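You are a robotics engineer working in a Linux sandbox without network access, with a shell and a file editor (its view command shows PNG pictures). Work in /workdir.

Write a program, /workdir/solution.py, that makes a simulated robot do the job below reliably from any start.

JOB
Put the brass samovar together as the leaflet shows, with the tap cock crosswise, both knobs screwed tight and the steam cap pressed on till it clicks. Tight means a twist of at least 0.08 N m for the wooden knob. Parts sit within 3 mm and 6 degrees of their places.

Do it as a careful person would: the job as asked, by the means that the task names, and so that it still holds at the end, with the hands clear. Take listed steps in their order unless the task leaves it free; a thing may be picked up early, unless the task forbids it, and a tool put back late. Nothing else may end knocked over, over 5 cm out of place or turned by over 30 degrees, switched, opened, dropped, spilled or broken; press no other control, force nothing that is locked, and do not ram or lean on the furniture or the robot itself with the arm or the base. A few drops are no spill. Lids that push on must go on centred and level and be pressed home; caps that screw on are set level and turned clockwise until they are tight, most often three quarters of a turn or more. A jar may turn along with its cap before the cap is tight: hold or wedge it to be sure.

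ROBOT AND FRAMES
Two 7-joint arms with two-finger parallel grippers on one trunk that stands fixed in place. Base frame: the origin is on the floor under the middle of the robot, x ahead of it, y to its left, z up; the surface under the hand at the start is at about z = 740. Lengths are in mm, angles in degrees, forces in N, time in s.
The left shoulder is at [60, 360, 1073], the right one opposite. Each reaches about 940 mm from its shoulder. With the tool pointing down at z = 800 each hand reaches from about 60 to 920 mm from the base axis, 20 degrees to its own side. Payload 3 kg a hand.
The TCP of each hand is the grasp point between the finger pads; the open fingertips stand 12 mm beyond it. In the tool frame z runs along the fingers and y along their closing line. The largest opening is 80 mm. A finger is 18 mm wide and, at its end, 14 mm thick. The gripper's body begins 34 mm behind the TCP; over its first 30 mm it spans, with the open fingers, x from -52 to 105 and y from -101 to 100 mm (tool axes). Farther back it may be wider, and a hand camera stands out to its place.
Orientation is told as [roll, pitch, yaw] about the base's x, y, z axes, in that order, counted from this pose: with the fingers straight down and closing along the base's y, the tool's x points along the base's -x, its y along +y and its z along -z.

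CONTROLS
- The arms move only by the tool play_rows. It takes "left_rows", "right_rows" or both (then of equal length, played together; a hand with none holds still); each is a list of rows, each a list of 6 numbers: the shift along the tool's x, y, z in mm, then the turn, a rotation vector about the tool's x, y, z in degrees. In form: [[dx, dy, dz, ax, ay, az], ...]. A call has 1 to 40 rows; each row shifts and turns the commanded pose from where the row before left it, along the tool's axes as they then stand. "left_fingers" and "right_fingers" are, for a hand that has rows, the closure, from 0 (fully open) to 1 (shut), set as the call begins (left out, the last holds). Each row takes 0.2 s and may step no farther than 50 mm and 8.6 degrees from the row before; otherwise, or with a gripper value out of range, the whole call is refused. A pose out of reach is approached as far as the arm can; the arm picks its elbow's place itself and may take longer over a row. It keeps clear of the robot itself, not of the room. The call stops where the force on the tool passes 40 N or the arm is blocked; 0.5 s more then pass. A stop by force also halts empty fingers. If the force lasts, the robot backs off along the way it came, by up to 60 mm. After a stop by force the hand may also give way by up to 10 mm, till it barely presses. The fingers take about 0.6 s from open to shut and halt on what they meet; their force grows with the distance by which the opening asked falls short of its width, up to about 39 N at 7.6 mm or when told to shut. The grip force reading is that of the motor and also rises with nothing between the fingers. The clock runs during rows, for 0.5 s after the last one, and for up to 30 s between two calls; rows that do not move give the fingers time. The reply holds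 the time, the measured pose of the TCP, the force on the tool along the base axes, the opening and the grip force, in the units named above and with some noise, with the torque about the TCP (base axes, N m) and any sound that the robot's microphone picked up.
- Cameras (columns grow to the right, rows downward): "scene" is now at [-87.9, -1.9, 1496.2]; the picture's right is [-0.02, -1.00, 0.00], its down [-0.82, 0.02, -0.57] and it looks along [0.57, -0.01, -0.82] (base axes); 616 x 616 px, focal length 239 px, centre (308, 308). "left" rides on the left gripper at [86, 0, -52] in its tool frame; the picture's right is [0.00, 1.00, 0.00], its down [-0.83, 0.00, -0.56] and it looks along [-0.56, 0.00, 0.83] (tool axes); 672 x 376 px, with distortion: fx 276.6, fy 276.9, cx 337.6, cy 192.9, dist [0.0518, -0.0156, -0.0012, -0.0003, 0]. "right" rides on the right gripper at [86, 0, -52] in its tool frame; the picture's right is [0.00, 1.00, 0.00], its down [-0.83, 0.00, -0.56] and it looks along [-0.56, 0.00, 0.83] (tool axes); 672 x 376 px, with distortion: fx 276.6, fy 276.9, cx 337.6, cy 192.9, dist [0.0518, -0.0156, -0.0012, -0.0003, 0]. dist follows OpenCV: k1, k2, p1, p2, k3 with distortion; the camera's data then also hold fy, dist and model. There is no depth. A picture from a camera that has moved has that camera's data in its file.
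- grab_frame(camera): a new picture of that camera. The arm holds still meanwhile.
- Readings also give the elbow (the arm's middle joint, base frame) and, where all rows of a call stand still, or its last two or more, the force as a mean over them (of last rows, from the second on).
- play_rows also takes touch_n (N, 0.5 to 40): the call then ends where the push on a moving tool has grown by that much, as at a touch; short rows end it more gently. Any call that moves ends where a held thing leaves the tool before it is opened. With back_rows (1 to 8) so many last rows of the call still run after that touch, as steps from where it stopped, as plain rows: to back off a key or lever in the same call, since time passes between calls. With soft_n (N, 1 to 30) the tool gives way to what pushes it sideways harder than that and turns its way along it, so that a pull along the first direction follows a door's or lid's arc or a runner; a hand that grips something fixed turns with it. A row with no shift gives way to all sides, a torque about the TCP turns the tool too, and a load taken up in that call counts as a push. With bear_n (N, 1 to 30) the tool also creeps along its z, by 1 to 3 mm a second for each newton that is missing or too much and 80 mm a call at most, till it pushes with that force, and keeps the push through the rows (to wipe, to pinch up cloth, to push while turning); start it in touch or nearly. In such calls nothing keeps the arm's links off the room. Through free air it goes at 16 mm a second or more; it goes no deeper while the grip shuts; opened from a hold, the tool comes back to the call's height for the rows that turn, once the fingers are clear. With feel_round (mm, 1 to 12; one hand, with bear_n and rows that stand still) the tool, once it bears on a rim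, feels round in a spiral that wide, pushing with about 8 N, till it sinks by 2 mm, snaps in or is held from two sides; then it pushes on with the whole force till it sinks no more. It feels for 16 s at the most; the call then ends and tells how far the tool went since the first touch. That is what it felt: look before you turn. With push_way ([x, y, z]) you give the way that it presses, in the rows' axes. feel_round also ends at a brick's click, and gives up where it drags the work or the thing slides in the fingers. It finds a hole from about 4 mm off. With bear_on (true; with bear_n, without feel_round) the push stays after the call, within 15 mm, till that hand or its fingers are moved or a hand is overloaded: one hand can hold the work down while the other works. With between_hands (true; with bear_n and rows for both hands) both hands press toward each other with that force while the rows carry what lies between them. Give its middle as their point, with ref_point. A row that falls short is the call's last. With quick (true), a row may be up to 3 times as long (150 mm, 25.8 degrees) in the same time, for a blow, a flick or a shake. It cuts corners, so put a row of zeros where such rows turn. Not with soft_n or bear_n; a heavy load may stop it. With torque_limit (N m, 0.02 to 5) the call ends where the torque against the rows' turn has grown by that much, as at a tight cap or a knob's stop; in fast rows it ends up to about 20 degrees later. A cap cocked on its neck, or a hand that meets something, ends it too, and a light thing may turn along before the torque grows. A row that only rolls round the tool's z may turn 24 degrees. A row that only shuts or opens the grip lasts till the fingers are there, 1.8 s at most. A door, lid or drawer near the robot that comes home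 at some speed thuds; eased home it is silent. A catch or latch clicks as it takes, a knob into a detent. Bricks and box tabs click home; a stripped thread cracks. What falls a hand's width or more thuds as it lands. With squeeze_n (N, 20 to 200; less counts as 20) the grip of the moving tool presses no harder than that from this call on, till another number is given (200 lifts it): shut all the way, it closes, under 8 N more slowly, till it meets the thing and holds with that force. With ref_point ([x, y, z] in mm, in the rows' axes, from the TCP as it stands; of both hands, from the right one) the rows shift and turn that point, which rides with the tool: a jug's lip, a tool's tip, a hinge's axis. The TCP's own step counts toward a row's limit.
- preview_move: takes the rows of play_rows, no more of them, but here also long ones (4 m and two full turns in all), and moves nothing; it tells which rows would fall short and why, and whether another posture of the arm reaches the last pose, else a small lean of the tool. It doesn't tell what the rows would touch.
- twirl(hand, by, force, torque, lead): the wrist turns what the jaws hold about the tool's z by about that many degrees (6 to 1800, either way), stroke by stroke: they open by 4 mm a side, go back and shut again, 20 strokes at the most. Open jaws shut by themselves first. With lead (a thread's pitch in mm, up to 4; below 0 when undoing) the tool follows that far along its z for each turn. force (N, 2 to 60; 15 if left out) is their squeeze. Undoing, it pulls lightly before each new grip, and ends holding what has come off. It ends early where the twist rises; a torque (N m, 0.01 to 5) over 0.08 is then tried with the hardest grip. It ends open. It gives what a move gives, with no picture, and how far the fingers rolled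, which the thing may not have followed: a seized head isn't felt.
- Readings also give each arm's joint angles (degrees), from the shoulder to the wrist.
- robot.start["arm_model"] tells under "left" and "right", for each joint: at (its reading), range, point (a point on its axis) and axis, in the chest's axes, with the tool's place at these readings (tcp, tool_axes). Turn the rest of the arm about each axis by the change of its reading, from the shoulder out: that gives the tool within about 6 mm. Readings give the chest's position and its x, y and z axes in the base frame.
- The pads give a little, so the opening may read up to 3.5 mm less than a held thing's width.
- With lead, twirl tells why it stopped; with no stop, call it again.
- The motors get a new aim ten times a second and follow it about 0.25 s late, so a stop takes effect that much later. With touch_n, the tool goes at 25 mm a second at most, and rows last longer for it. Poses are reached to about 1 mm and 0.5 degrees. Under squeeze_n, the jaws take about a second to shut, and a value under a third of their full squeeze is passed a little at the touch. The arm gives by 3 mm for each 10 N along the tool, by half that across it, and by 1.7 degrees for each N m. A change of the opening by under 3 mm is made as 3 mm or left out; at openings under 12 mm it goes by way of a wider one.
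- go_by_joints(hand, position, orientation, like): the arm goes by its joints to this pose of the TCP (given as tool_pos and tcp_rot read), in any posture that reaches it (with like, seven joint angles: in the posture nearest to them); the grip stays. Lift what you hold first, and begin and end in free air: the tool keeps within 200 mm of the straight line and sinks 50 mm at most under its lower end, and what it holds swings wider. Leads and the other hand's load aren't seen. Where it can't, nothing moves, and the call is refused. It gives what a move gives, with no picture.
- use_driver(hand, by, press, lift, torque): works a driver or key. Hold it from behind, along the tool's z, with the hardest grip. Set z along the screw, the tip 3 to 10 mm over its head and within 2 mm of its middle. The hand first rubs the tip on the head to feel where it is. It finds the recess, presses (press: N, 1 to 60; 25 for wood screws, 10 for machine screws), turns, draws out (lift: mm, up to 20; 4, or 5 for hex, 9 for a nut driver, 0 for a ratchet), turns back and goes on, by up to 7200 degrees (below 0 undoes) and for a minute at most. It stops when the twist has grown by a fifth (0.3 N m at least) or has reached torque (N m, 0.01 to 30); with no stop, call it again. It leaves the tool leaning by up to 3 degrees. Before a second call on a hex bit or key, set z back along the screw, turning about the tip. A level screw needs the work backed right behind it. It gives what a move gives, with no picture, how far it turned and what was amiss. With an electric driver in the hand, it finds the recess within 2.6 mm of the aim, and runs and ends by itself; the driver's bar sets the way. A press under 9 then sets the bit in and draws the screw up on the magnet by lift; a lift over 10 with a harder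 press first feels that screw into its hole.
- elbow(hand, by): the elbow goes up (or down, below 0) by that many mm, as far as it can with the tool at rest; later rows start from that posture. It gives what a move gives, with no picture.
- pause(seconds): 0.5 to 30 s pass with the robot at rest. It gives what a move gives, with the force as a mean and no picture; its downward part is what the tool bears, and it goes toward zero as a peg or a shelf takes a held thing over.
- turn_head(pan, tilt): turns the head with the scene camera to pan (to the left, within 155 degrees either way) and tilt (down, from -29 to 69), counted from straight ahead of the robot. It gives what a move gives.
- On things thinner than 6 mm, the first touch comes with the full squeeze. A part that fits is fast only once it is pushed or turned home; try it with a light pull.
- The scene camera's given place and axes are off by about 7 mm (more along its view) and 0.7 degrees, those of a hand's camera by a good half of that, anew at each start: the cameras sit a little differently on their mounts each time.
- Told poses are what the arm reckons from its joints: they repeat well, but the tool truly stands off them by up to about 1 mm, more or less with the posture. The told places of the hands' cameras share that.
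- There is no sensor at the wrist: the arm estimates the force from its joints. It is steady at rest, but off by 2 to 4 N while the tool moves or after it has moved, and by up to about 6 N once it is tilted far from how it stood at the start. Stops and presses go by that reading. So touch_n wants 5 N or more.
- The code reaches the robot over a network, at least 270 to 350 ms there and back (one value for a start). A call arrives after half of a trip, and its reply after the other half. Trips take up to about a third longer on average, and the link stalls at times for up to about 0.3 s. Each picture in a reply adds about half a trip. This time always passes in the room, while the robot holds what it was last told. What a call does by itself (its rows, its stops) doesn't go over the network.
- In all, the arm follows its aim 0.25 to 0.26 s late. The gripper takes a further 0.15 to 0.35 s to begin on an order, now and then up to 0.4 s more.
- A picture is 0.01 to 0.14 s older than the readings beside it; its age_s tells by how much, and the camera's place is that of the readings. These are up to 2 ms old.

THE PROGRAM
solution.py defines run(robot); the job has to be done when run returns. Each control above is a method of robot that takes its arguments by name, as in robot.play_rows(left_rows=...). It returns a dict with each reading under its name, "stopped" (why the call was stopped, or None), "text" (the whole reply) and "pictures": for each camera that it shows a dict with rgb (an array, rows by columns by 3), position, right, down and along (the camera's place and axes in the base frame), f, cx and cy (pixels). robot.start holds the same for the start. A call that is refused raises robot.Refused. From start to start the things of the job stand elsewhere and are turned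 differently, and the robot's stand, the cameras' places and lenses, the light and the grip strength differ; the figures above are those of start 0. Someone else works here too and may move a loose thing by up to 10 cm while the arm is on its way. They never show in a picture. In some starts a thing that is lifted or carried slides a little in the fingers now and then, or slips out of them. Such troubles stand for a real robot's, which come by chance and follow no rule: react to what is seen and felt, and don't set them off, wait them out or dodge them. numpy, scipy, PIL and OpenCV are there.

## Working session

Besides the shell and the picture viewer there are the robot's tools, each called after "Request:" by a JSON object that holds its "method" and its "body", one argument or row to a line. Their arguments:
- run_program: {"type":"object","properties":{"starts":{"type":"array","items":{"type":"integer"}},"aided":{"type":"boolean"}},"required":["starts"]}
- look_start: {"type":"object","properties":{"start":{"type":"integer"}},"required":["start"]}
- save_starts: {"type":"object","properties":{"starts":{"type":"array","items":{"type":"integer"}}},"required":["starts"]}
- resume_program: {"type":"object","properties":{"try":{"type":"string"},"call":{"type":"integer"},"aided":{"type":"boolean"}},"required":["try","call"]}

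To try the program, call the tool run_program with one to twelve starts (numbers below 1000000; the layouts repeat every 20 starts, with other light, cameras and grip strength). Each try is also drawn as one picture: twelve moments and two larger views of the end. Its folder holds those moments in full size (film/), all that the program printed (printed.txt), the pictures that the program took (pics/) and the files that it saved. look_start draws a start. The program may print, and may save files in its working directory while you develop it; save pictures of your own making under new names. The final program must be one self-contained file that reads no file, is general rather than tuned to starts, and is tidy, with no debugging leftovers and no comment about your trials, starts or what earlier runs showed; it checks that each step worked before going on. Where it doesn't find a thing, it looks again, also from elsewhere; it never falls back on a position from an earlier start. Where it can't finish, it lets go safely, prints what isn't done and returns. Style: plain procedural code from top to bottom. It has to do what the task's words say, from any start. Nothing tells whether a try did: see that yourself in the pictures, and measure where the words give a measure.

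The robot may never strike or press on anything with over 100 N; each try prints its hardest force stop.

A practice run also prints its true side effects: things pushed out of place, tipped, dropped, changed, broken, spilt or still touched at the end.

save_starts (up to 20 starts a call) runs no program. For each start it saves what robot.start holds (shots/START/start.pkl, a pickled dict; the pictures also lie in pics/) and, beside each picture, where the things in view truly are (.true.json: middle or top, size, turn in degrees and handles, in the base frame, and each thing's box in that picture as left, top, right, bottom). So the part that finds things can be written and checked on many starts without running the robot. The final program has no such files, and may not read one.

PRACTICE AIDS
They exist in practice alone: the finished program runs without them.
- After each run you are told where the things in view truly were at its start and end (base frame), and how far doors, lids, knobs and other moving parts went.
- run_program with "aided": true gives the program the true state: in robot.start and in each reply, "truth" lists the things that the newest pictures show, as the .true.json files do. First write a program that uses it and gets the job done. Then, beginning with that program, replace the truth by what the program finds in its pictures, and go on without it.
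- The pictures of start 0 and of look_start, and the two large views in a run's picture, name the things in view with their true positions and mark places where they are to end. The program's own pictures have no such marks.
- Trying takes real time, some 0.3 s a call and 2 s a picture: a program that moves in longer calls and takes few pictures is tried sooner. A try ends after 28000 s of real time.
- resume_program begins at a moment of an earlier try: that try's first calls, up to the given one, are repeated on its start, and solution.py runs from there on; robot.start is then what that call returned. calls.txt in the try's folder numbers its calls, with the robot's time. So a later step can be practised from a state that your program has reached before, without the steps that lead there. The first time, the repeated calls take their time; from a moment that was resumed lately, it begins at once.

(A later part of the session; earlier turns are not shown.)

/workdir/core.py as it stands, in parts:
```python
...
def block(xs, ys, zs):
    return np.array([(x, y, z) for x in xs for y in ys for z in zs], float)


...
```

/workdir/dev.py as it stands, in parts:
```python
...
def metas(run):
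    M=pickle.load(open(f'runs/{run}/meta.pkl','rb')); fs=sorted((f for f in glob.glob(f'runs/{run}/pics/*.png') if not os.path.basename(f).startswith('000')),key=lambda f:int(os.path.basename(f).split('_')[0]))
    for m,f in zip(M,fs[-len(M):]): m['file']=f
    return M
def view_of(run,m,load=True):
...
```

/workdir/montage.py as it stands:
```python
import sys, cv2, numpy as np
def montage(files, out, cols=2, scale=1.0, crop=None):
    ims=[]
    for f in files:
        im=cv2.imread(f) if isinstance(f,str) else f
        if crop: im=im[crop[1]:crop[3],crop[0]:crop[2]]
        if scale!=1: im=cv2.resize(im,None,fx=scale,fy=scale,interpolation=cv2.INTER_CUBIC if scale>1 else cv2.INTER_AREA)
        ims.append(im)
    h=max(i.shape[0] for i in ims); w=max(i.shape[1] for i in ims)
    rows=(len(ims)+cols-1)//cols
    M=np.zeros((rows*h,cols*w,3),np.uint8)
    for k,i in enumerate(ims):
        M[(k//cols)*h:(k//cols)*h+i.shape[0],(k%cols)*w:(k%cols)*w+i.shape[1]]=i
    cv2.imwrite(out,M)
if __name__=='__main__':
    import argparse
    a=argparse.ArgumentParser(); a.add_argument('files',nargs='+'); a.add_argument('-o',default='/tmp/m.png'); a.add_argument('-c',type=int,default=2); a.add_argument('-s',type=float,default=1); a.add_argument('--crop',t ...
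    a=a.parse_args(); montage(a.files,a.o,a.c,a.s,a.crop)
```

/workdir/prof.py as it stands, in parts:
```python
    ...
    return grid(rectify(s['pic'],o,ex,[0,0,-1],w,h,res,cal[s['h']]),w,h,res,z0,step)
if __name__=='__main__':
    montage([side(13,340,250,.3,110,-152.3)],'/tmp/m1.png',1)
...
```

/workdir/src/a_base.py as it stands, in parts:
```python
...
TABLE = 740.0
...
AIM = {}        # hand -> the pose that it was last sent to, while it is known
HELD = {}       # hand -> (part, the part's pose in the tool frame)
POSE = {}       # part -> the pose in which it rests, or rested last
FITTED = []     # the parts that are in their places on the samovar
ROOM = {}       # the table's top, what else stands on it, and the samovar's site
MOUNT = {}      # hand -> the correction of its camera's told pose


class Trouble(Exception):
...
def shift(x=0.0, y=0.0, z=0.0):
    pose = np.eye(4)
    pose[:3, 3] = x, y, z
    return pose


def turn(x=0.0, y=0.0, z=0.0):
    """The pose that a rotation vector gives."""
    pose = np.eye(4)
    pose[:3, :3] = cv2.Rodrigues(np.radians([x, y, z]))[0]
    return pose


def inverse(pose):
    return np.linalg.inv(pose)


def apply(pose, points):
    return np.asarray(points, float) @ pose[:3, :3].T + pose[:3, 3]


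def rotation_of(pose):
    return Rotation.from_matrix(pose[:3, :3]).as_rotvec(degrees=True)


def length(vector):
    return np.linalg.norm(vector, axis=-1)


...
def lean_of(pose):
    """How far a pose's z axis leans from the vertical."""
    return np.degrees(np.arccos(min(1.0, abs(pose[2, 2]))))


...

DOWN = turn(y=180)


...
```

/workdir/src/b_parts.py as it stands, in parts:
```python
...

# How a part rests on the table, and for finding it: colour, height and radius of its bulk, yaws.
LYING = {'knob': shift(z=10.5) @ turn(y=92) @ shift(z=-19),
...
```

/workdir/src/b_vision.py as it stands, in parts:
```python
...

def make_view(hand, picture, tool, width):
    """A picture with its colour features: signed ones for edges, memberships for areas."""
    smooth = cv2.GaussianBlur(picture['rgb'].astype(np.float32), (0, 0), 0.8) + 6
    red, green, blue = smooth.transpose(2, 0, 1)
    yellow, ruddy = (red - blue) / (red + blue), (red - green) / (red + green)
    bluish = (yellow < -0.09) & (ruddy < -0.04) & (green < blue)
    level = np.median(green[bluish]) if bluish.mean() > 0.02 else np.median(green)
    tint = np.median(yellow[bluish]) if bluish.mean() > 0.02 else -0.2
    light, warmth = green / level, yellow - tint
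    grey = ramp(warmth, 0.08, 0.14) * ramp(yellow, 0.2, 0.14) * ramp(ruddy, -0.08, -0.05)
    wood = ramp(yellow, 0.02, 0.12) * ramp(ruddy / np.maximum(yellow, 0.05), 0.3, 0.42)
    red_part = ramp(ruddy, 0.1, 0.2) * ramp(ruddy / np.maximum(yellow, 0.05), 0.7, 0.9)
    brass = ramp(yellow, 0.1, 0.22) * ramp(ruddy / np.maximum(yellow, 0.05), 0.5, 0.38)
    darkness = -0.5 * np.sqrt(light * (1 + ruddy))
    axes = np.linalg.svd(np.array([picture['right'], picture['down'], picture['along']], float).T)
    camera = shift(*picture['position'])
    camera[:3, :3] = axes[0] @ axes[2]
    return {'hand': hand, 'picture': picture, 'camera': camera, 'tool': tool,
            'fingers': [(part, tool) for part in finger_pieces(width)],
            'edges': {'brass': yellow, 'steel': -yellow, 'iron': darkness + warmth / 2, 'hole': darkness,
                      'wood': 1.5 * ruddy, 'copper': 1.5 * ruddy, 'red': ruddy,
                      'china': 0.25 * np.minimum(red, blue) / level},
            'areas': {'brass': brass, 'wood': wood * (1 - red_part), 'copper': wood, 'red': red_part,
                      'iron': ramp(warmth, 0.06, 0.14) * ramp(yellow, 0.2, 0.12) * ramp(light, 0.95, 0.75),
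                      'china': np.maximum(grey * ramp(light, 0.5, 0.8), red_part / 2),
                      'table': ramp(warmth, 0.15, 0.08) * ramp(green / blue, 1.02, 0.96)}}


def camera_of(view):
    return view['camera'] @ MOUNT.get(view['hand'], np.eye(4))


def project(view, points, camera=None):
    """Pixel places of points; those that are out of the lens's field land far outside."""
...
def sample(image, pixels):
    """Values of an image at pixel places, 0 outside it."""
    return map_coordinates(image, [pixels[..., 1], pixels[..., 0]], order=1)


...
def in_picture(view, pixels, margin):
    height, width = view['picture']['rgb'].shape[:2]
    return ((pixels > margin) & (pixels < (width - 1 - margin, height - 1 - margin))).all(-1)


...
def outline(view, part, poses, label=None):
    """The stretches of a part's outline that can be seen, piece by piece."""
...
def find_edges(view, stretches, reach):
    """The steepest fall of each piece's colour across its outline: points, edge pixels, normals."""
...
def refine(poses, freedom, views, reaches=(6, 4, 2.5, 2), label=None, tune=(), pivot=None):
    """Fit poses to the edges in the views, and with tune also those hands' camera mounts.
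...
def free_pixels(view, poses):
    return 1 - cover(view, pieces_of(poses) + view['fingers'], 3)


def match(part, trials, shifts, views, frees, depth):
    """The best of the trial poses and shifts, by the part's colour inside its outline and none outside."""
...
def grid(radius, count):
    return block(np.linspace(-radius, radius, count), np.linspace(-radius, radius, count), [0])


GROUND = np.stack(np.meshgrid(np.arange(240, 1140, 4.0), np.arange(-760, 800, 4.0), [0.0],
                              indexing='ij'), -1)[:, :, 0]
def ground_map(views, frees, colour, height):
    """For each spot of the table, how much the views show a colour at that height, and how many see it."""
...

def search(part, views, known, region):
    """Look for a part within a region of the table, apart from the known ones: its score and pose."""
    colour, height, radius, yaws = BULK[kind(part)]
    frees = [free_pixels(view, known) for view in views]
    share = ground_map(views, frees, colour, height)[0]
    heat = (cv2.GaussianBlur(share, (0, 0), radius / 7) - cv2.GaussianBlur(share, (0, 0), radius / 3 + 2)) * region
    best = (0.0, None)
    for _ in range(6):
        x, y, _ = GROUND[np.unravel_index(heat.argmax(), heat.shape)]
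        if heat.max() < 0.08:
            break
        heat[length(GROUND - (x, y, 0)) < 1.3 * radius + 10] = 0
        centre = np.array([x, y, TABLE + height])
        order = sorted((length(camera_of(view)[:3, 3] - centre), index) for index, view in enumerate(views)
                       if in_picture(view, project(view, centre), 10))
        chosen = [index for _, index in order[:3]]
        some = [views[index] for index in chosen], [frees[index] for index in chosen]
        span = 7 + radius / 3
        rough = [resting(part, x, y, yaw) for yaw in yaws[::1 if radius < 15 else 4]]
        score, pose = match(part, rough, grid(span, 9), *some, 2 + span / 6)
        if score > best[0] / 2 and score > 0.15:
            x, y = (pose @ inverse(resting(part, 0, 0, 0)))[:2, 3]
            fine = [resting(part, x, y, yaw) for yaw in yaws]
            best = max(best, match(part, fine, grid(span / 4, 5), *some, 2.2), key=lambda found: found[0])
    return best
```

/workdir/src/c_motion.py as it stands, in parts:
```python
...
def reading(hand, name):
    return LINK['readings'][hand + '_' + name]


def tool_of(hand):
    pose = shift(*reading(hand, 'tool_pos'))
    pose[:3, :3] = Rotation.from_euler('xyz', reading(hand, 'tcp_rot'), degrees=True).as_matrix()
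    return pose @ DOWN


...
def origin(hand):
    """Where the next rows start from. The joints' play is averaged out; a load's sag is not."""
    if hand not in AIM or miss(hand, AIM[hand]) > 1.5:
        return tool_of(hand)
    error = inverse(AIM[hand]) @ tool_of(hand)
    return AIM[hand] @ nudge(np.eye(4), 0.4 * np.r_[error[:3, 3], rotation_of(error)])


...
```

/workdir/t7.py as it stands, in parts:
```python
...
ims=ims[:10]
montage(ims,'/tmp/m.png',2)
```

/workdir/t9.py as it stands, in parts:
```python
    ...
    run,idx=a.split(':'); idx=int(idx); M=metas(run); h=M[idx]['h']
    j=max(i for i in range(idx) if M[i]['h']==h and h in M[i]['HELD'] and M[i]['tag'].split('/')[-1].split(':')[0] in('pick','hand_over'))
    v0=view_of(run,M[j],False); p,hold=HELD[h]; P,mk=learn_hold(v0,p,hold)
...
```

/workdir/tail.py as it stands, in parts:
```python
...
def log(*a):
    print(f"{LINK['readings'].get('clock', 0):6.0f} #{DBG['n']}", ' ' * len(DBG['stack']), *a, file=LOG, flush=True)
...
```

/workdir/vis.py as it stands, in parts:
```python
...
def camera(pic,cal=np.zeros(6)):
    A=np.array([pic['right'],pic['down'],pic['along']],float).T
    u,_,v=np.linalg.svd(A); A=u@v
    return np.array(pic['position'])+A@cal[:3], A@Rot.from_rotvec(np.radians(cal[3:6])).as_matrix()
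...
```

```bash
cd /workdir && cat > t10.py <<'E'
from dev import *
R=[]
for run in ('015_start107','015_start24','015_start105'):
  for m in metas(run):
    p=m['pic']; R.append(m['tool'][:3,:3].T@np.array([p['right'],p['down'],p['along']]).T)
R=np.mean(R,0); np.set_printoptions(precision=4); print(R, np.degrees(np.arctan2(-R[0,2],R[2,2])))
print((turn(y=-34)@turn(z=90))[:3,:3])
E
python3 t10.py
cat > t8.py <<'E'
from dev import *
CAMERA = shift(86.4, 0, -52.1) @ turn(y=-34) @ turn(z=90)
def edge_field(view):
    """Sharp edges, whichever side is the darker, as the two parts of their doubled angle."""
    image = cv2.GaussianBlur(np.log(view['picture']['rgb'].astype(np.float32) + 30), (0, 0), 1.0)
    down, right = np.gradient(image, axis=(0, 1))
    field = np.dstack([(right ** 2 - down ** 2).sum(2), 2 * (right * down).sum(2)])
    return field / (cv2.dilate(length(field), np.ones((5, 5)))[..., None] + 0.0006)

def alignment(field, pixels, normals):
    across, along = normals[..., 0] ** 2 - normals[..., 1] ** 2, 2 * normals[..., 0] * normals[..., 1]
    return np.maximum(0, sample(field[..., 0], pixels) * across + sample(field[..., 1], pixels) * along)

def learn_hold(view, part, hold):
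    pose = view['tool'] @ hold
    fitted = refine({part: pose}, {part: (1, 1, 1.5, 1, 1, 1)}, [view], (5, 3, 2))[0]
    points, pixels, normals = find_edges(view, outline(view, part, fitted), 2.5)
    steps = np.arange(-1.5, 1.51, 0.1)[:, None, None]
    fits = alignment(edge_field(view), pixels + steps * normals, normals)
    pixels = pixels + steps[fits.argmax(0), 0] * normals
    keep = fits.max(0) > 0.5
    return apply(hold, points[keep]), (pixels - project(view, apply(pose, points)))[keep], normals[keep]

def sense(view, points, offsets, normals):
    lever, down = length(points[:, ::2]).max(), -view['tool'][2, :3]
    ahead = np.cross((0, 1, 0), down)
    def change(v): return shift(*v[0] * ahead + v[1] * down) @ turn(y=np.degrees(v[2] / lever))
    def scores(trials, field):
        pixels = project(view, np.array([apply(view['tool'] @ change(v), points) for v in trials])) + offsets
        return alignment(field, pixels, normals).mean(1) - 0.04 * trials[:, 0] ** 2
    field = edge_field(view)
    out=[]
    trials = block([0], np.arange(-3, 25, 1.0), np.arange(-int(lever / 4), lever / 4, 1.0))
    for best in (np.zeros(3), trials[scores(trials, cv2.GaussianBlur(field, (0, 0), 1.2)).argmax()]):
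        for step in (0.4, 0.2, 0.1):
            trials = best + step * block(*[range(-2, 3)] * 3)
            s = scores(trials, field); best = trials[s.argmax()]
        out.append((change(best), s.max()))
    return out
def vo(run,m):
    v=view_of(run,m,False); v['tool']=v['camera']@inverse(CAMERA); v['fingers']=[(s,v['tool']) for s,_ in v['fingers']]; return v
if __name__=='__main__':
  for run in sys.argv[1:]:
    M=metas(run); ref={}
    for i,m in enumerate(M):
        h=m['h']
        if h not in m['HELD']: continue
        v=vo(run,m); p,hold=HELD[h]; tag=m['tag'].split('/')[-1].split(':')[0]
        if tag=='pick' and abs(hold[2,2])<.5: continue
        if tag in('pick','hand_over'): ref[h]=learn_hold(v,p,hold); continue
        o=sense(v,*ref[h]); txt=''
        for c,s in o:
            tip=(c@hold)[:3,3]-hold[:3,3]
            txt+=f'| s {s:.2f} z {c[2,3]:.1f} r {rotation_of(c)[1]:.1f} tip {tip[0]:.1f} '
            if o[1][1]-o[0][1]<0.015: break
        print(run[9:],i,p,tag[:5],len(ref[h][0]),txt)
E
python3 t8.py 015_start24 015_start105 015_start107
```

```text
[[ 0.0004 -0.8272 -0.5619]
 [ 1.      0.0007 -0.0003]
 [ 0.0007 -0.5619  0.8272]] 34.18854417918943
[[ 0.     -0.829  -0.5592]
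 [ 1.      0.      0.    ]
 [ 0.     -0.5592  0.829 ]]
24 60 grate hover 68 | s 0.77 z -0.0 r -1.0 tip -0.1 
24 69 boiler hover 121 | s 0.80 z 0.1 r 0.1 tip 0.1 
24 78 cock hover 87 | s 0.37 z 0.0 r -1.0 tip -0.6 
24 79 cock inser 87 | s 0.36 z -0.1 r 1.8 tip 1.5 | s 0.40 z -0.0 r 13.3 tip 9.1 
24 88 lid hover 91 | s 0.75 z 0.1 r 0.0 tip -0.1 
24 98 knob 1 find_ 42 | s 0.72 z 0.0 r 0.0 tip 0.0 
24 99 knob 1 find_ 42 | s 0.87 z 0.0 r 0.0 tip 0.0 
24 100 knob 1 hover 42 | s 0.68 z 0.1 r 0.0 tip -0.1 
105 24 grate hover 68 | s 0.77 z 0.0 r -0.2 tip -0.1 
105 33 boiler hover 84 | s 0.78 z 0.0 r 0.0 tip 0.0 
105 42 cock hover 93 | s 0.49 z -0.0 r 0.1 tip 0.2 
105 43 cock inser 93 | s 0.45 z -0.1 r 1.8 tip 1.3 
105 52 lid hover 93 | s 0.66 z 0.0 r 0.0 tip 0.0 
105 62 knob 1 find_ 34 | s 0.68 z 0.1 r -0.4 tip -0.1 
105 63 knob 1 find_ 34 | s 0.82 z 0.0 r 0.0 tip 0.0 
105 64 knob 1 hover 34 | s 0.49 z 0.0 r 0.2 tip 0.1 
105 74 knob 2 find_ 30 | s 0.86 z 0.0 r 0.0 tip 0.0 
105 75 knob 2 find_ 30 | s 0.73 z 0.1 r 0.0 tip -0.1 
105 76 knob 2 hover 30 | s 0.78 z 0.0 r 0.0 tip 0.0 
105 86 cap find_ 24 | s 0.54 z 0.0 r 0.0 tip 0.0 
105 87 cap find_ 24 | s 0.74 z 0.1 r 0.3 tip -0.1 
105 88 cap hover 24 | s 0.68 z 0.1 r 0.3 tip -0.1 
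105 97 crown hover 88 | s 0.52 z -0.0 r 0.0 tip 0.1 
105 116 teapot hover 235 | s 0.78 z 0.0 r 0.0 tip 0.0 
105 125 teapot lid hover 54 | s 0.65 z 0.6 r 0.5 tip -0.4 
105 140 teapot lid hover 50 | s 0.68 z 0.6 r 0.9 tip -0.2 
105 155 teapot lid hover 52 | s 0.62 z 0.5 r 2.5 tip 0.3 
107 56 grate hover 57 | s 0.86 z 0.2 r 0.0 tip -0.2 
107 65 boiler hover 168 | s 0.68 z 0.0 r 0.0 tip 0.0 
107 74 cock hover 91 | s 0.41 z -0.1 r -0.4 tip -0.1 
107 75 cock inser 91 | s 0.35 z 0.2 r 1.8 tip 1.1 
107 84 lid hover 82 | s 0.70 z 0.0 r 0.0 tip 0.0 
107 94 knob 1 find_ 28 | s 0.84 z 0.1 r 0.0 tip -0.1 
107 95 knob 1 find_ 28 | s 0.72 z 0.1 r -0.2 tip -0.1 
107 96 knob 1 hover 28 | s 0.75 z -0.0 r -0.2 tip 0.0 
107 106 knob 2 find_ 15 | s 0.67 z 1.2 r -1.9 tip -0.8 | s 0.70 z 2.9 r -4.5 tip -2.4 
107 107 knob 2 find_ 15 | s 0.82 z 1.1 r 0.0 tip 0.1 
107 108 knob 2 hover 15 | s 0.71 z 1.4 r 2.6 tip 1.7 
```

```bash
cd /workdir && cat > t9.py <<'E'
from t8 import *
ims=[]
for a in sys.argv[1:]:
    run,idx=a.split(':'); idx=int(idx); M=metas(run); h=M[idx]['h']
    j=max(i for i in range(idx) if M[i]['h']==h and h in M[i]['HELD'] and M[i]['tag'].split('/')[-1].split(':')[0] in('pick','hand_over'))
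    v0=vo(run,M[j]); p,hold=HELD[h]; P,off,N=learn_hold(v0,p,hold)
    v=vo(run,M[idx]); f=edge_field(v)
    px=project(v,apply(v['tool'],P))+off; al=alignment(f,px,N)
    for k,src in enumerate((v['picture']['rgb'][:,:,::-1],np.dstack([(length(f)*255).astype(np.uint8)]*3))):
        im=cv2.resize(np.ascontiguousarray(src),None,fx=2,fy=2,interpolation=cv2.INTER_CUBIC)
        if k:
            for q,a in zip((px+.5)*2-.5,al): cv2.circle(im,tuple(int(round(x)) for x in q),1,(0,255,0) if a>.4 else (0,0,255),-1)
        ims.append(cv2.rotate(im[276:,672-170:672+170],cv2.ROTATE_180))
montage(ims,'/tmp/m.png',4)
E
python3 t9.py 015_start24:78 015_start24:79 015_start107:74 015_start107:75
```

```text
(no output)
```

View /tmp/m.png

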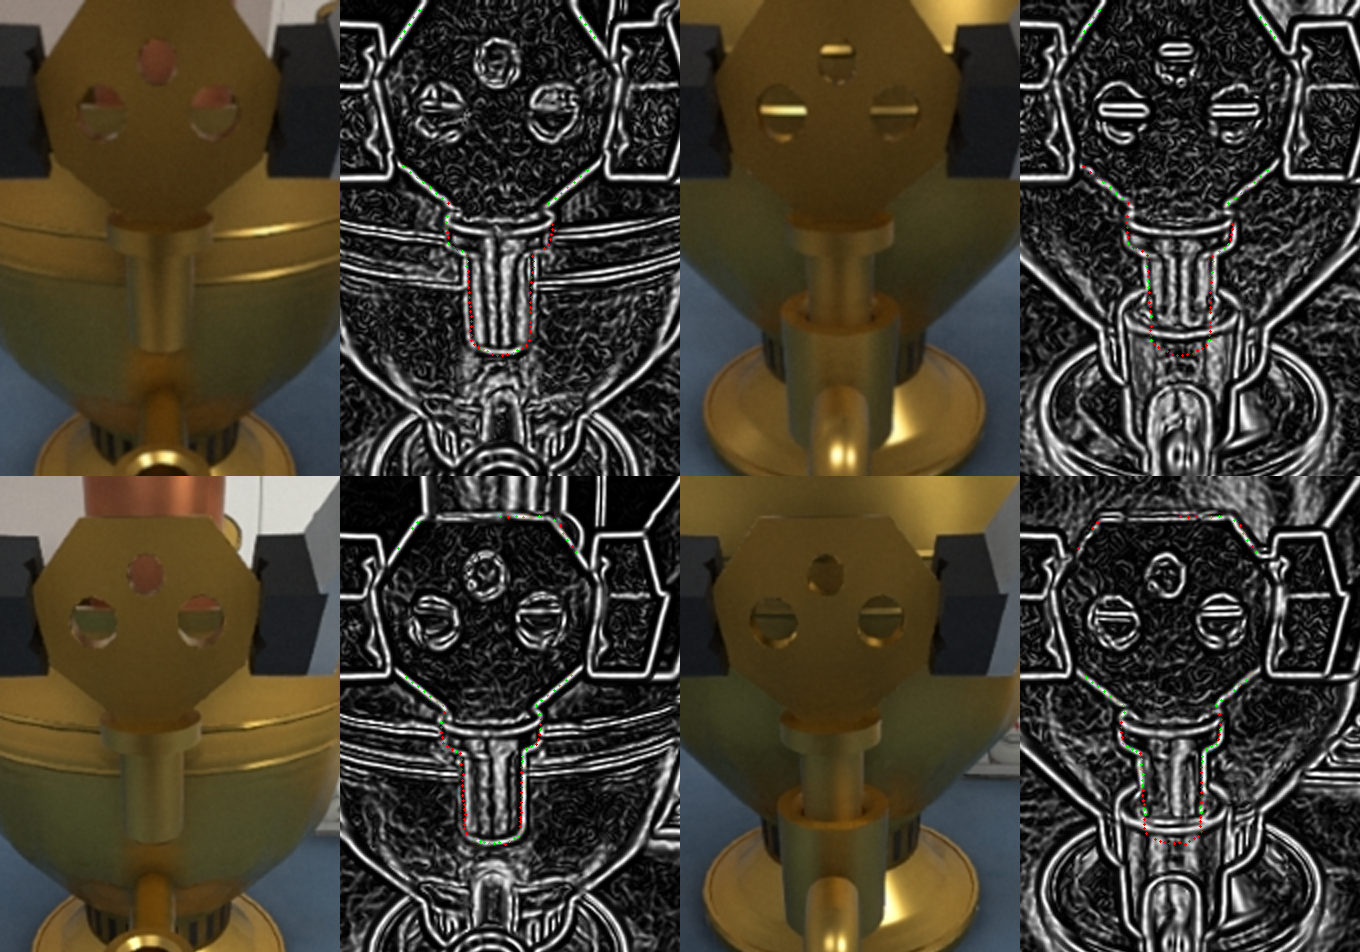

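```bash
cd /workdir && cp -r src src_c4
cat t5.py; cat > t10.py <<'E'
from dev import *
for run in ('015_start107','015_start24','015_start105'):
    seen=set()
    for m in metas(run):
        for t in m['truth'] or []:
            if t['name'] in('wooden knob','steam cap','tap cock'):
                k=(t['name'],round(t['tilt']/3),round(t['centre'][2]/3))
                if k not in seen and t['centre'][2]<775: seen.add(k); print(run,t)
E
python3 t10.py | cut -c1-250
```

```text
# dry run of the planner
from dev import *
import core,re
rng=np.random.default_rng(int(sys.argv[3]) if len(sys.argv)>3 else 0)
def desc(c,p):
    h,g,w,goal=c; T=POSE[p]@g; s=f'{h[0]} t{lean_of(T):.0f} r{posture(h,T)[3]:.0f} g{gap(arm_balls(h,T),obstacles(p)):.0f}'
    if goal is not None: T=goal@g; s+=f'>r{posture(h,T)[3]:.0f} g{gap(arm_balls(h,T),obstacles(p)):.0f}'
    return s
def rest_of(p): return LYING[kind(p)] if lies(p,POSE[p]) else np.eye(4)
def aside(p):
    for h in sorted(HANDS,key=lambda h:abs(length((POSE[p][:3,3]-shoulder(h))[:2])-500)):
        c=plan(p,grips(p,POSE[p],False),spare_places(p,h,rest_of(p)),[h])
        if c: out.append(f'[{p} aside {desc(c,p)} {c[3][:2,3].round()}]'); update(p,c[3]); return True
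    out.append(f'[{p} STUCK]')
for s in range(int(sys.argv[1]),int(sys.argv[2])):
    vs=load(f'runs/012_start{s}/shots.pkl'); m,kn=pickle.load(open(f'runs/012_start{s}/cal.pkl','rb')); MOUNT.update(m); sv=vs[:8]
    G=truths(v['truth'] for v in vs); POSE.clear(); POSE.update(kn); FITTED.clear()
    for p in ('boiler','teapot','lid'): POSE[p]=G[p]; POSE[p][2,3]=TABLE
    ROOM['top']=table_top(sv); ROOM['inland']=distance_transform_edt(ROOM['top']); ROOM['clutter']=map_clutter(sv)
    t=time.time(); out=[]
    ROOM['site'],crowd=choose_site(); S=ROOM['site']; out.append(f"site {S[:2,3].round()} tap {bearing(S[:3,0]):.0f} {time.time()-t:.1f}s")
    for p in crowd: aside(p)
    if length(S[:2,3]-POSE['foot'][:2,3])>1:
        c=plan('foot',grips('foot',POSE['foot'],True),spins('foot',S)); out.append('foot '+(desc(c,'foot') if c else 'NONE')); update('foot',S)
    for p,(sup,off,e,l) in SEATS.items():
        seat=POSE[sup]@shift(*off)
        if p=='teapot': seat[:3,:3]=POSE['boiler'][:3,:3]
        for k in range(2):
            c=plan(p,grips(p,POSE[p],True),[(0,None)] if lies(p,POSE[p]) else spins(p,seat),support=sup)
            if c or not aside(p): break
        if not c: out.append(p+' NONE '+str([(h,in_reach(h,POSE[p]@g),round(gap(arm_balls(h,POSE[p]@g),obstacles(p))),round(gap(finger_balls(POSE[p]@g,w+13),obstacles(p)))) for h in HANDS for _,g,w in grips(p,POSE[p],True)[:2]])); POSE[p]=seat; FITTED.append(p); continue
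        out.append(p+' '+desc(c,p))
        if c[3] is None: H,take=meeting(c[0],p,c[1]); out.append(f'H{H[:3,3].round()}')
        POSE[p]=seat if c[3] is None else c[3]; FITTED.append(p)
    print(s,f'{time.time()-t:.0f}s','|'.join(o for o in out if 'site' in o or 'NONE' in o or 'STUCK' in o),'asides',[o[1:].split(' aside')[0] for o in out if ' aside' in o],'H',[o[1:] for o in out if o[0]=='H'][::2],'tight',[o for o in out if re.search(r'g[0-6]\b',o)])
015_start107 {'name': 'tap cock', 'centre': [501.0, 564.0, 769.0], 'size': [38.0, 19.0, 58.0], 'yaw': -171.0, 'tilt': 0, 'foot_top_z': [740.0, 798.0]}
015_start107 {'name': 'wooden knob', 'centre': [533.0, -14.0, 751.0], 'size': [21.0, 21.0, 35.0], 'yaw': 108.0, 'tilt': 92, 'foot_top_z': [739.0, 762.0]}
015_start107 {'name': 'steam cap', 'centre': [410.0, 84.0, 748.0], 'size': [16.0, 16.0, 23.0], 'yaw': -176.0, 'tilt': 90, 'foot_top_z': [740.0, 756.0]}
015_start107 {'name': 'wooden knob', 'centre': [533.0, -29.0, 750.0], 'size': [21.0, 21.0, 35.0], 'yaw': 6.0, 'tilt': 79, 'foot_top_z': [732.0, 768.0]}
015_start107 {'name': 'wooden knob', 'centre': [534.0, -30.0, 750.0], 'size': [21.0, 21.0, 35.0], 'yaw': 7.0, 'tilt': 80, 'foot_top_z': [733.0, 768.0]}
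015_start107 {'name': 'wooden knob', 'centre': [457.0, 225.0, 757.0], 'size': [21.0, 21.0, 35.0], 'yaw': -37.0, 'tilt': 0, 'foot_top_z': [740.0, 775.0]}
015_start24 {'name': 'tap cock', 'centre': [515.0, 153.0, 769.0], 'size': [38.0, 19.0, 58.0], 'yaw': 86.0, 'tilt': 0, 'foot_top_z': [740.0, 798.0]}
015_start24 {'name': 'wooden knob', 'centre': [698.0, -11.0, 751.0], 'size': [21.0, 21.0, 35.0], 'yaw': -160.0, 'tilt': 92, 'foot_top_z': [739.0, 762.0]}
015_start24 {'name': 'steam cap', 'centre': [458.0, 142.0, 748.0], 'size': [16.0, 16.0, 23.0], 'yaw': 179.0, 'tilt': 90, 'foot_top_z': [740.0, 756.0]}
015_start24 {'name': 'wooden knob', 'centre': [-468.0, -1267.0, 11.0], 'size': [21.0, 21.0, 35.0], 'yaw': -13.0, 'tilt': 92, 'foot_top_z': [-3.0, 24.0]}
015_start105 {'name': 'tap cock', 'centre': [375.0, 176.0, 769.0], 'size': [38.0, 19.0, 58.0], 'yaw': -138.0, 'tilt': 0, 'foot_top_z': [740.0, 798.0]}
015_start105 {'name': 'wooden knob', 'centre': [458.0, -9.0, 751.0], 'size': [21.0, 21.0, 35.0], 'yaw': -149.0, 'tilt': 92, 'foot_top_z': [739.0, 762.0]}
015_start105 {'name': 'steam cap', 'centre': [328.0, -1.0, 748.0], 'size': [16.0, 16.0, 23.0], 'yaw': 125.0, 'tilt': 90, 'foot_top_z': [740.0, 756.0]}
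```

```bash
cd /workdir && grep -h "<inspect" runs/015*/log.txt | cut -c14-120 | sort -k8 | head -30; grep -h -B1 "<find_seat" runs/015*/log.txt | grep "refine 2 (" | awk '{print $5,$6,$7,$8}' | tr '\n' ';'
```

```text
 <inspect (<0.1 -0.1 -0.5 y-107.3 l0.4> {knob 1:0.57 lid:0.78})
 <inspect (<0.3 -0.2 -0.4 y73.0 l0.1> {knob 1:0.61 lid:0.72})
 <inspect (<0.1 -0.2 -0.2 y75.5 l0.1> {knob 1:0.72 lid:0.77})
 <inspect (<-0.9 -0.7 0.4 y71.8 l0.2> {knob 2:0.71 lid:0.66})
 <inspect (<0.2 -1.1 0.7 y179.6 l0.0> {cock:0.00 boiler:0.36})
 <inspect (<1.0 -0.2 1.6 y-0.3 l1.2> {cock:0.66 boiler:0.51})
 <inspect (<0.4 -0.0 0.4 y179.0 l1.0> {cock:0.77 boiler:0.54})
 <inspect (<0.2 -0.6 0.4 y179.3 l0.0> {crown:0.43 boiler:0.55})
 <inspect (<0.1 0.3 -0.2 y0.2 l0.4> {lid:0.75 boiler:0.71})
 <inspect (<0.2 -0.2 0.1 y-0.1 l0.3> {lid:0.73 boiler:0.72})
 <inspect (<0.2 -0.2 0.2 y-0.2 l0.4> {lid:0.79 boiler:0.73})
 <inspect (<-0.2 -0.8 7.6 y-180.0 l0.2> {teapot:0.69 crown:0.00})
 <inspect (<-0.1 0.7 -0.7 y-179.9 l0.3> {boiler:0.57 foot:0.00})
 <inspect (<-0.3 1.6 -0.4 y-148.9 l0.0> {boiler:0.58 foot:0.00})
 <inspect (<-0.5 -0.6 -0.3 y-178.5 l0.1> {boiler:0.51 foot:0.00})
 <inspect (<0.3 -0.1 -0.5 y-180.0 l0.2> {boiler:0.58 foot:0.00})
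 <inspect (<-0.1 -0.2 1.1 y0.0 l0.0> {grate:0.00 foot:0.66})
 <inspect (<-0.1 -0.1 1.9 y0.0 l0.0> {grate:0.00 foot:0.72})
 <inspect (<0.1 -0.2 0.9 y0.0 l0.0> {grate:0.00 foot:0.73})
<inspect (<0.0 0.0 1.1 y0.0 l0.0> {grate:0.00 foot:0.73})
 <inspect (<1.3 1.1 0.5 y1.7 l0.7> {cap:0.76 lid:0.61})
('socket',) boiler 0.62 <581.0;('socket',) boiler 0.00 <590.5;('chimney',) boiler 0.95 <591.0;('stud 1',) lid 0.75;('stud 2',) lid 0.72;('vent',) lid 0.75 <593.5;('chimney',) boiler 0.94 <591.7;('socket',) boiler 0.49 <641.0;('chimney',) boiler 0.95 <640.4;('stud 1',) lid 0.80;('stud 2',) lid 0.75;('socket',) boiler 0.58 <640.6;('chimney',) boiler 0.93 <640.7;('stud 1',) lid 0.79;
```

```bash
cd /workdir && python3 - <<'E'
import re
def sub(path, old, new, count=1):
    s=open(path).read(); assert s.count(old)>=1, (path, old); open(path,'w').write(s.replace(old,new,count))
# ---- base
sub('src/a_base.py', "HELD = {}       # hand -> (part, the part's pose in the tool frame)\n",
"HELD = {}       # hand -> (part, the part's pose in the tool frame)\nTRACE = {}      # hand -> the outline of what it holds, as its camera saw it after the grip\n")
sub('src/a_base.py', "MOUNT = {}      # hand -> the correction of its camera's told pose\n",
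"MOUNT = {}      # hand -> the correction of its camera's told pose\nBIAS = {}       # hand -> the correction of its told position\n")
sub('src/a_base.py', "DOWN = turn(y=180)\n", "UPRIGHT = np.eye(4)\nDOWN = turn(y=180)\nCAMERA = shift(86.4, 0, -52.1) @ turn(y=-34.2) @ turn(z=90)     # in the tool frame\n")
# ---- parts
s=open('src/b_parts.py').read()
s=s[:s.index('# How a part rests on the table')]+'''# For finding a part: its colour, the height and radius of its bulk, and the yaws worth trying.
BULK = {'boiler': ('brass', 80, 70, range(0, 360, 8)),
        'lid': ('brass', 10, 68, [0]),
        'foot': ('brass', 12, 58, [0]),
        'teapot': ('china', 42, 34, range(0, 360, 10)),
        'block': ('wood', 25, 20, range(0, 90, 15)),
        'crown': ('brass', 25, 28, [0]),
        'grate': ('iron', 3, 28, [0]),
        'teapot lid': ('red', 9, 22, [0]),
        'cock': ('brass', 40, 9, range(0, 180, 15)),
        'knob': ('wood', 24, 9, [0]),
        'cap': ('copper', 12, 7, [0])}

# The ways in which a part can lie on its side, with its bulk over the origin.
LYING = {'knob': [shift(z=10.5) @ turn(y=tilt) @ shift(z=-19) for tilt in (92, 79.5)],
         'cap': [shift(z=8) @ turn(y=90) @ shift(z=-10)],
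         'cock': [shift(z=6.3) @ turn(y=101.5) @ shift(z=-40)],
         'crown': [shift(z=29.5) @ turn(y=90) @ shift(z=-20)]}

# For taking a part upright: the height of the TCP on it, and its width there.
GRIPS = {'foot': (50, 72), 'grate': (20, 14.6), 'boiler': (153, 47), 'cock': (46, 37), 'lid': (29, 55.6),
         'knob': (31, 19.2), 'cap': (20.5, 15), 'crown': (35, 58), 'teapot': (75, 47.6),
         'teapot lid': (26, 15)}

# For taking it lying: the same at its lower end and at its middle, and its length if it has flat ends.
SIDE_GRIPS = {'knob': ((2, 13), (17.3, 20), 34), 'cap': ((-3, 15), (11.6, 15), 23),
              'cock': ((4, 11.4), (12, 11.4), None), 'crown': ((5, 57.6), (20, 58), None)}

# In the leaflet's order: what a part goes on, its place there, how deep it goes in, what marks the spot.
SEATS = {'grate': ('foot', (0, 0, 46), 16, None),
         'boiler': ('foot', (0, 0, 54), 8, None),
         'cock': ('boiler', (122.5, 0, 32), 21, 'socket'),
         'lid': ('boiler', (0, 0, 119), 45, 'chimney'),
         'knob 1': ('lid', (0, 58, 11), 11, 'stud 1'),
         'knob 2': ('lid', (0, -58, 11), 11, 'stud 2'),
         'cap': ('lid', (-56, 0, 11), 10, 'vent'),
         'crown': ('boiler', (0, 0, 148), 20, 'chimney'),
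         'teapot': ('crown', (0, 0, 30), 10, None),
         'teapot lid': ('teapot', (0, 0, 66.5), 6, None)}


def kind(part):
    return part.rstrip(' 12')


def lies(part, pose):
    return kind(part) in LYING and lean_of(pose) > 45


def rest_of(part, pose):
    """The way of resting on the table that comes nearest to a pose."""
    return min([UPRIGHT, *LYING.get(kind(part), [])], key=lambda rest: abs(rest[2, 2] - pose[2, 2]))


def resting(rest, x, y, yaw):
    return shift(x, y, TABLE) @ turn(z=yaw) @ rest
'''
open('src/b_parts.py','w').write(s)
# ---- vision
sub('src/b_vision.py', "def make_view(hand, picture, tool, width):", "def make_view(hand, picture, width):")
sub('src/b_vision.py', "    camera[:3, :3] = axes[0] @ axes[2]\n", "    camera[:3, :3] = axes[0] @ axes[2]\n    tool = camera @ inverse(CAMERA)\n")
s=open('src/b_vision.py').read()
s=s[:s.index('def search(part')]+'''def search(part, rest, views, known, region):
    """Look for a part that rests in some way within a region, apart from the known ones: score and pose."""
    colour, height, radius, yaws = BULK[kind(part)]
    if rest is not UPRIGHT:
        height, yaws = rest[2, 3] + rest[2, 2] * height, range(0, 360, 20)
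    frees = [free_pixels(view, known) for view in views]
    share = ground_map(views, frees, colour, height)[0]
    heat = (cv2.GaussianBlur(share, (0, 0), radius / 7) - cv2.GaussianBlur(share, (0, 0), radius / 3 + 2)) * region
    best = (0.0, None)
    for _ in range(6):
        x, y, _ = GROUND[np.unravel_index(heat.argmax(), heat.shape)]
        if heat.max() < 0.08:
            break
        heat[length(GROUND - (x, y, 0)) < 1.3 * radius + 10] = 0
        centre = np.array([x, y, TABLE + height])
        order = sorted((length(camera_of(view)[:3, 3] - centre), index) for index, view in enumerate(views)
                       if in_picture(view, project(view, centre), 10))
        chosen = [index for _, index in order[:3]]
        some = [views[index] for index in chosen], [frees[index] for index in chosen]
        span = 7 + radius / 3
        rough = [resting(rest, x, y, yaw) for yaw in yaws[::1 if radius < 15 else 4]]
        score, pose = match(part, rough, grid(span, 9), *some, 2 + span / 6)
        if score > best[0] / 2 and score > 0.15:
            x, y = (pose @ inverse(rest))[:2, 3]
            fine = [resting(rest, x, y, yaw) for yaw in yaws]
            best = max(best, match(part, fine, grid(span / 4, 5), *some, 2.2), key=lambda found: found[0])
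    return best


# ---------------------------------------------------------------- following a part in the fingers

def edge_field(view):
    """Sharp edges, whichever side is the darker, as the two components of their doubled angle."""
    image = cv2.GaussianBlur(np.log(view['picture']['rgb'].astype(np.float32) + 30), (0, 0), 1.0)
    down, right = np.gradient(image, axis=(0, 1))
    field = np.dstack([(right ** 2 - down ** 2).sum(2), 2 * (right * down).sum(2)])
    return field / (cv2.dilate(length(field), np.ones((5, 5)))[..., None] + 0.0006)


def alignment(field, pixels, normals):
    """From 0 to 1, how well edges with these normals lie at the pixels."""
    across, along = normals[:, 0] ** 2 - normals[:, 1] ** 2, 2 * normals[:, 0] * normals[:, 1]
    return np.maximum(0, sample(field[..., 0], pixels) * across + sample(field[..., 1], pixels) * along)


def trace(view, part, hold):
    """A held part's outline: points in the tool frame, the edges' offsets from them, and normals."""
    pose = view['tool'] @ hold
    fitted = refine({part: pose}, {part: (1, 1, 1.5, 1, 1, 1)}, [view], (5, 3, 2))[0]
    points, pixels, normals = find_edges(view, outline(view, part, fitted), 2.5)
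    steps = np.arange(-1.5, 1.51, 0.1)[:, None, None]
    fits = alignment(edge_field(view), pixels + steps * normals, normals)
    offsets = pixels + steps[fits.argmax(0), 0] * normals - project(view, apply(pose, points))
    sharp = fits.max(0) > 0.5
    return apply(hold, points[sharp]), offsets[sharp], normals[sharp]


def slippage(view, points, offsets, normals):
    """How a traced part has sunk and swung between the fingers, and how well its outline fits then."""
    def change(values):
        return shift(*values[0] * np.cross((0, 1, 0), down) + values[1] * down) @ turn(y=np.degrees(values[2] / lever))

    def scores(trials, edges):
        pixels = project(view, np.array([apply(view['tool'] @ change(values), points) for values in trials]))
        return alignment(edges, pixels + offsets, normals).mean(1) - 0.04 * trials[:, 0] ** 2

    lever, down, field = length(points[:, ::2]).max(), -view['tool'][2, :3], edge_field(view)
    wide = block([0], np.arange(-2, 25), np.arange(-int(lever / 4), lever / 4))
    found = [(scores(np.zeros((1, 3)), field)[0] + 0.08, np.eye(4))]
    for best in (np.zeros(3), wide[scores(wide, cv2.GaussianBlur(field, (0, 0), 1.2)).argmax()]):
        for step in (0.4, 0.2, 0.1):
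            trials = best + step * block(*[range(-2, 3)] * 3)
            best = trials[scores(trials, field).argmax()]
        found.append((scores(best[None], field)[0], change(best)))
    return max(found, key=lambda option: option[0])[::-1]
'''
open('src/b_vision.py','w').write(s)
# ---- motion
sub('src/c_motion.py', "    pose = shift(*reading(hand, 'tool_pos'))\n", "    pose = shift(*BIAS.get(hand, np.zeros(3)) + reading(hand, 'tool_pos'))\n")
E
python3 -c "
import numpy as np
from scipy.spatial.transform import Rotation as R
for h,t,z,b in((10.5,92,19,24),(8,90,10,12),(6.3,101.5,40,40),(29.5,90,20,25)):
    c=np.cos(np.radians(t)); print(h-c*z+c*b)
"
```

```text
10.325502516487497
8.0
6.299999999999999
29.5
```

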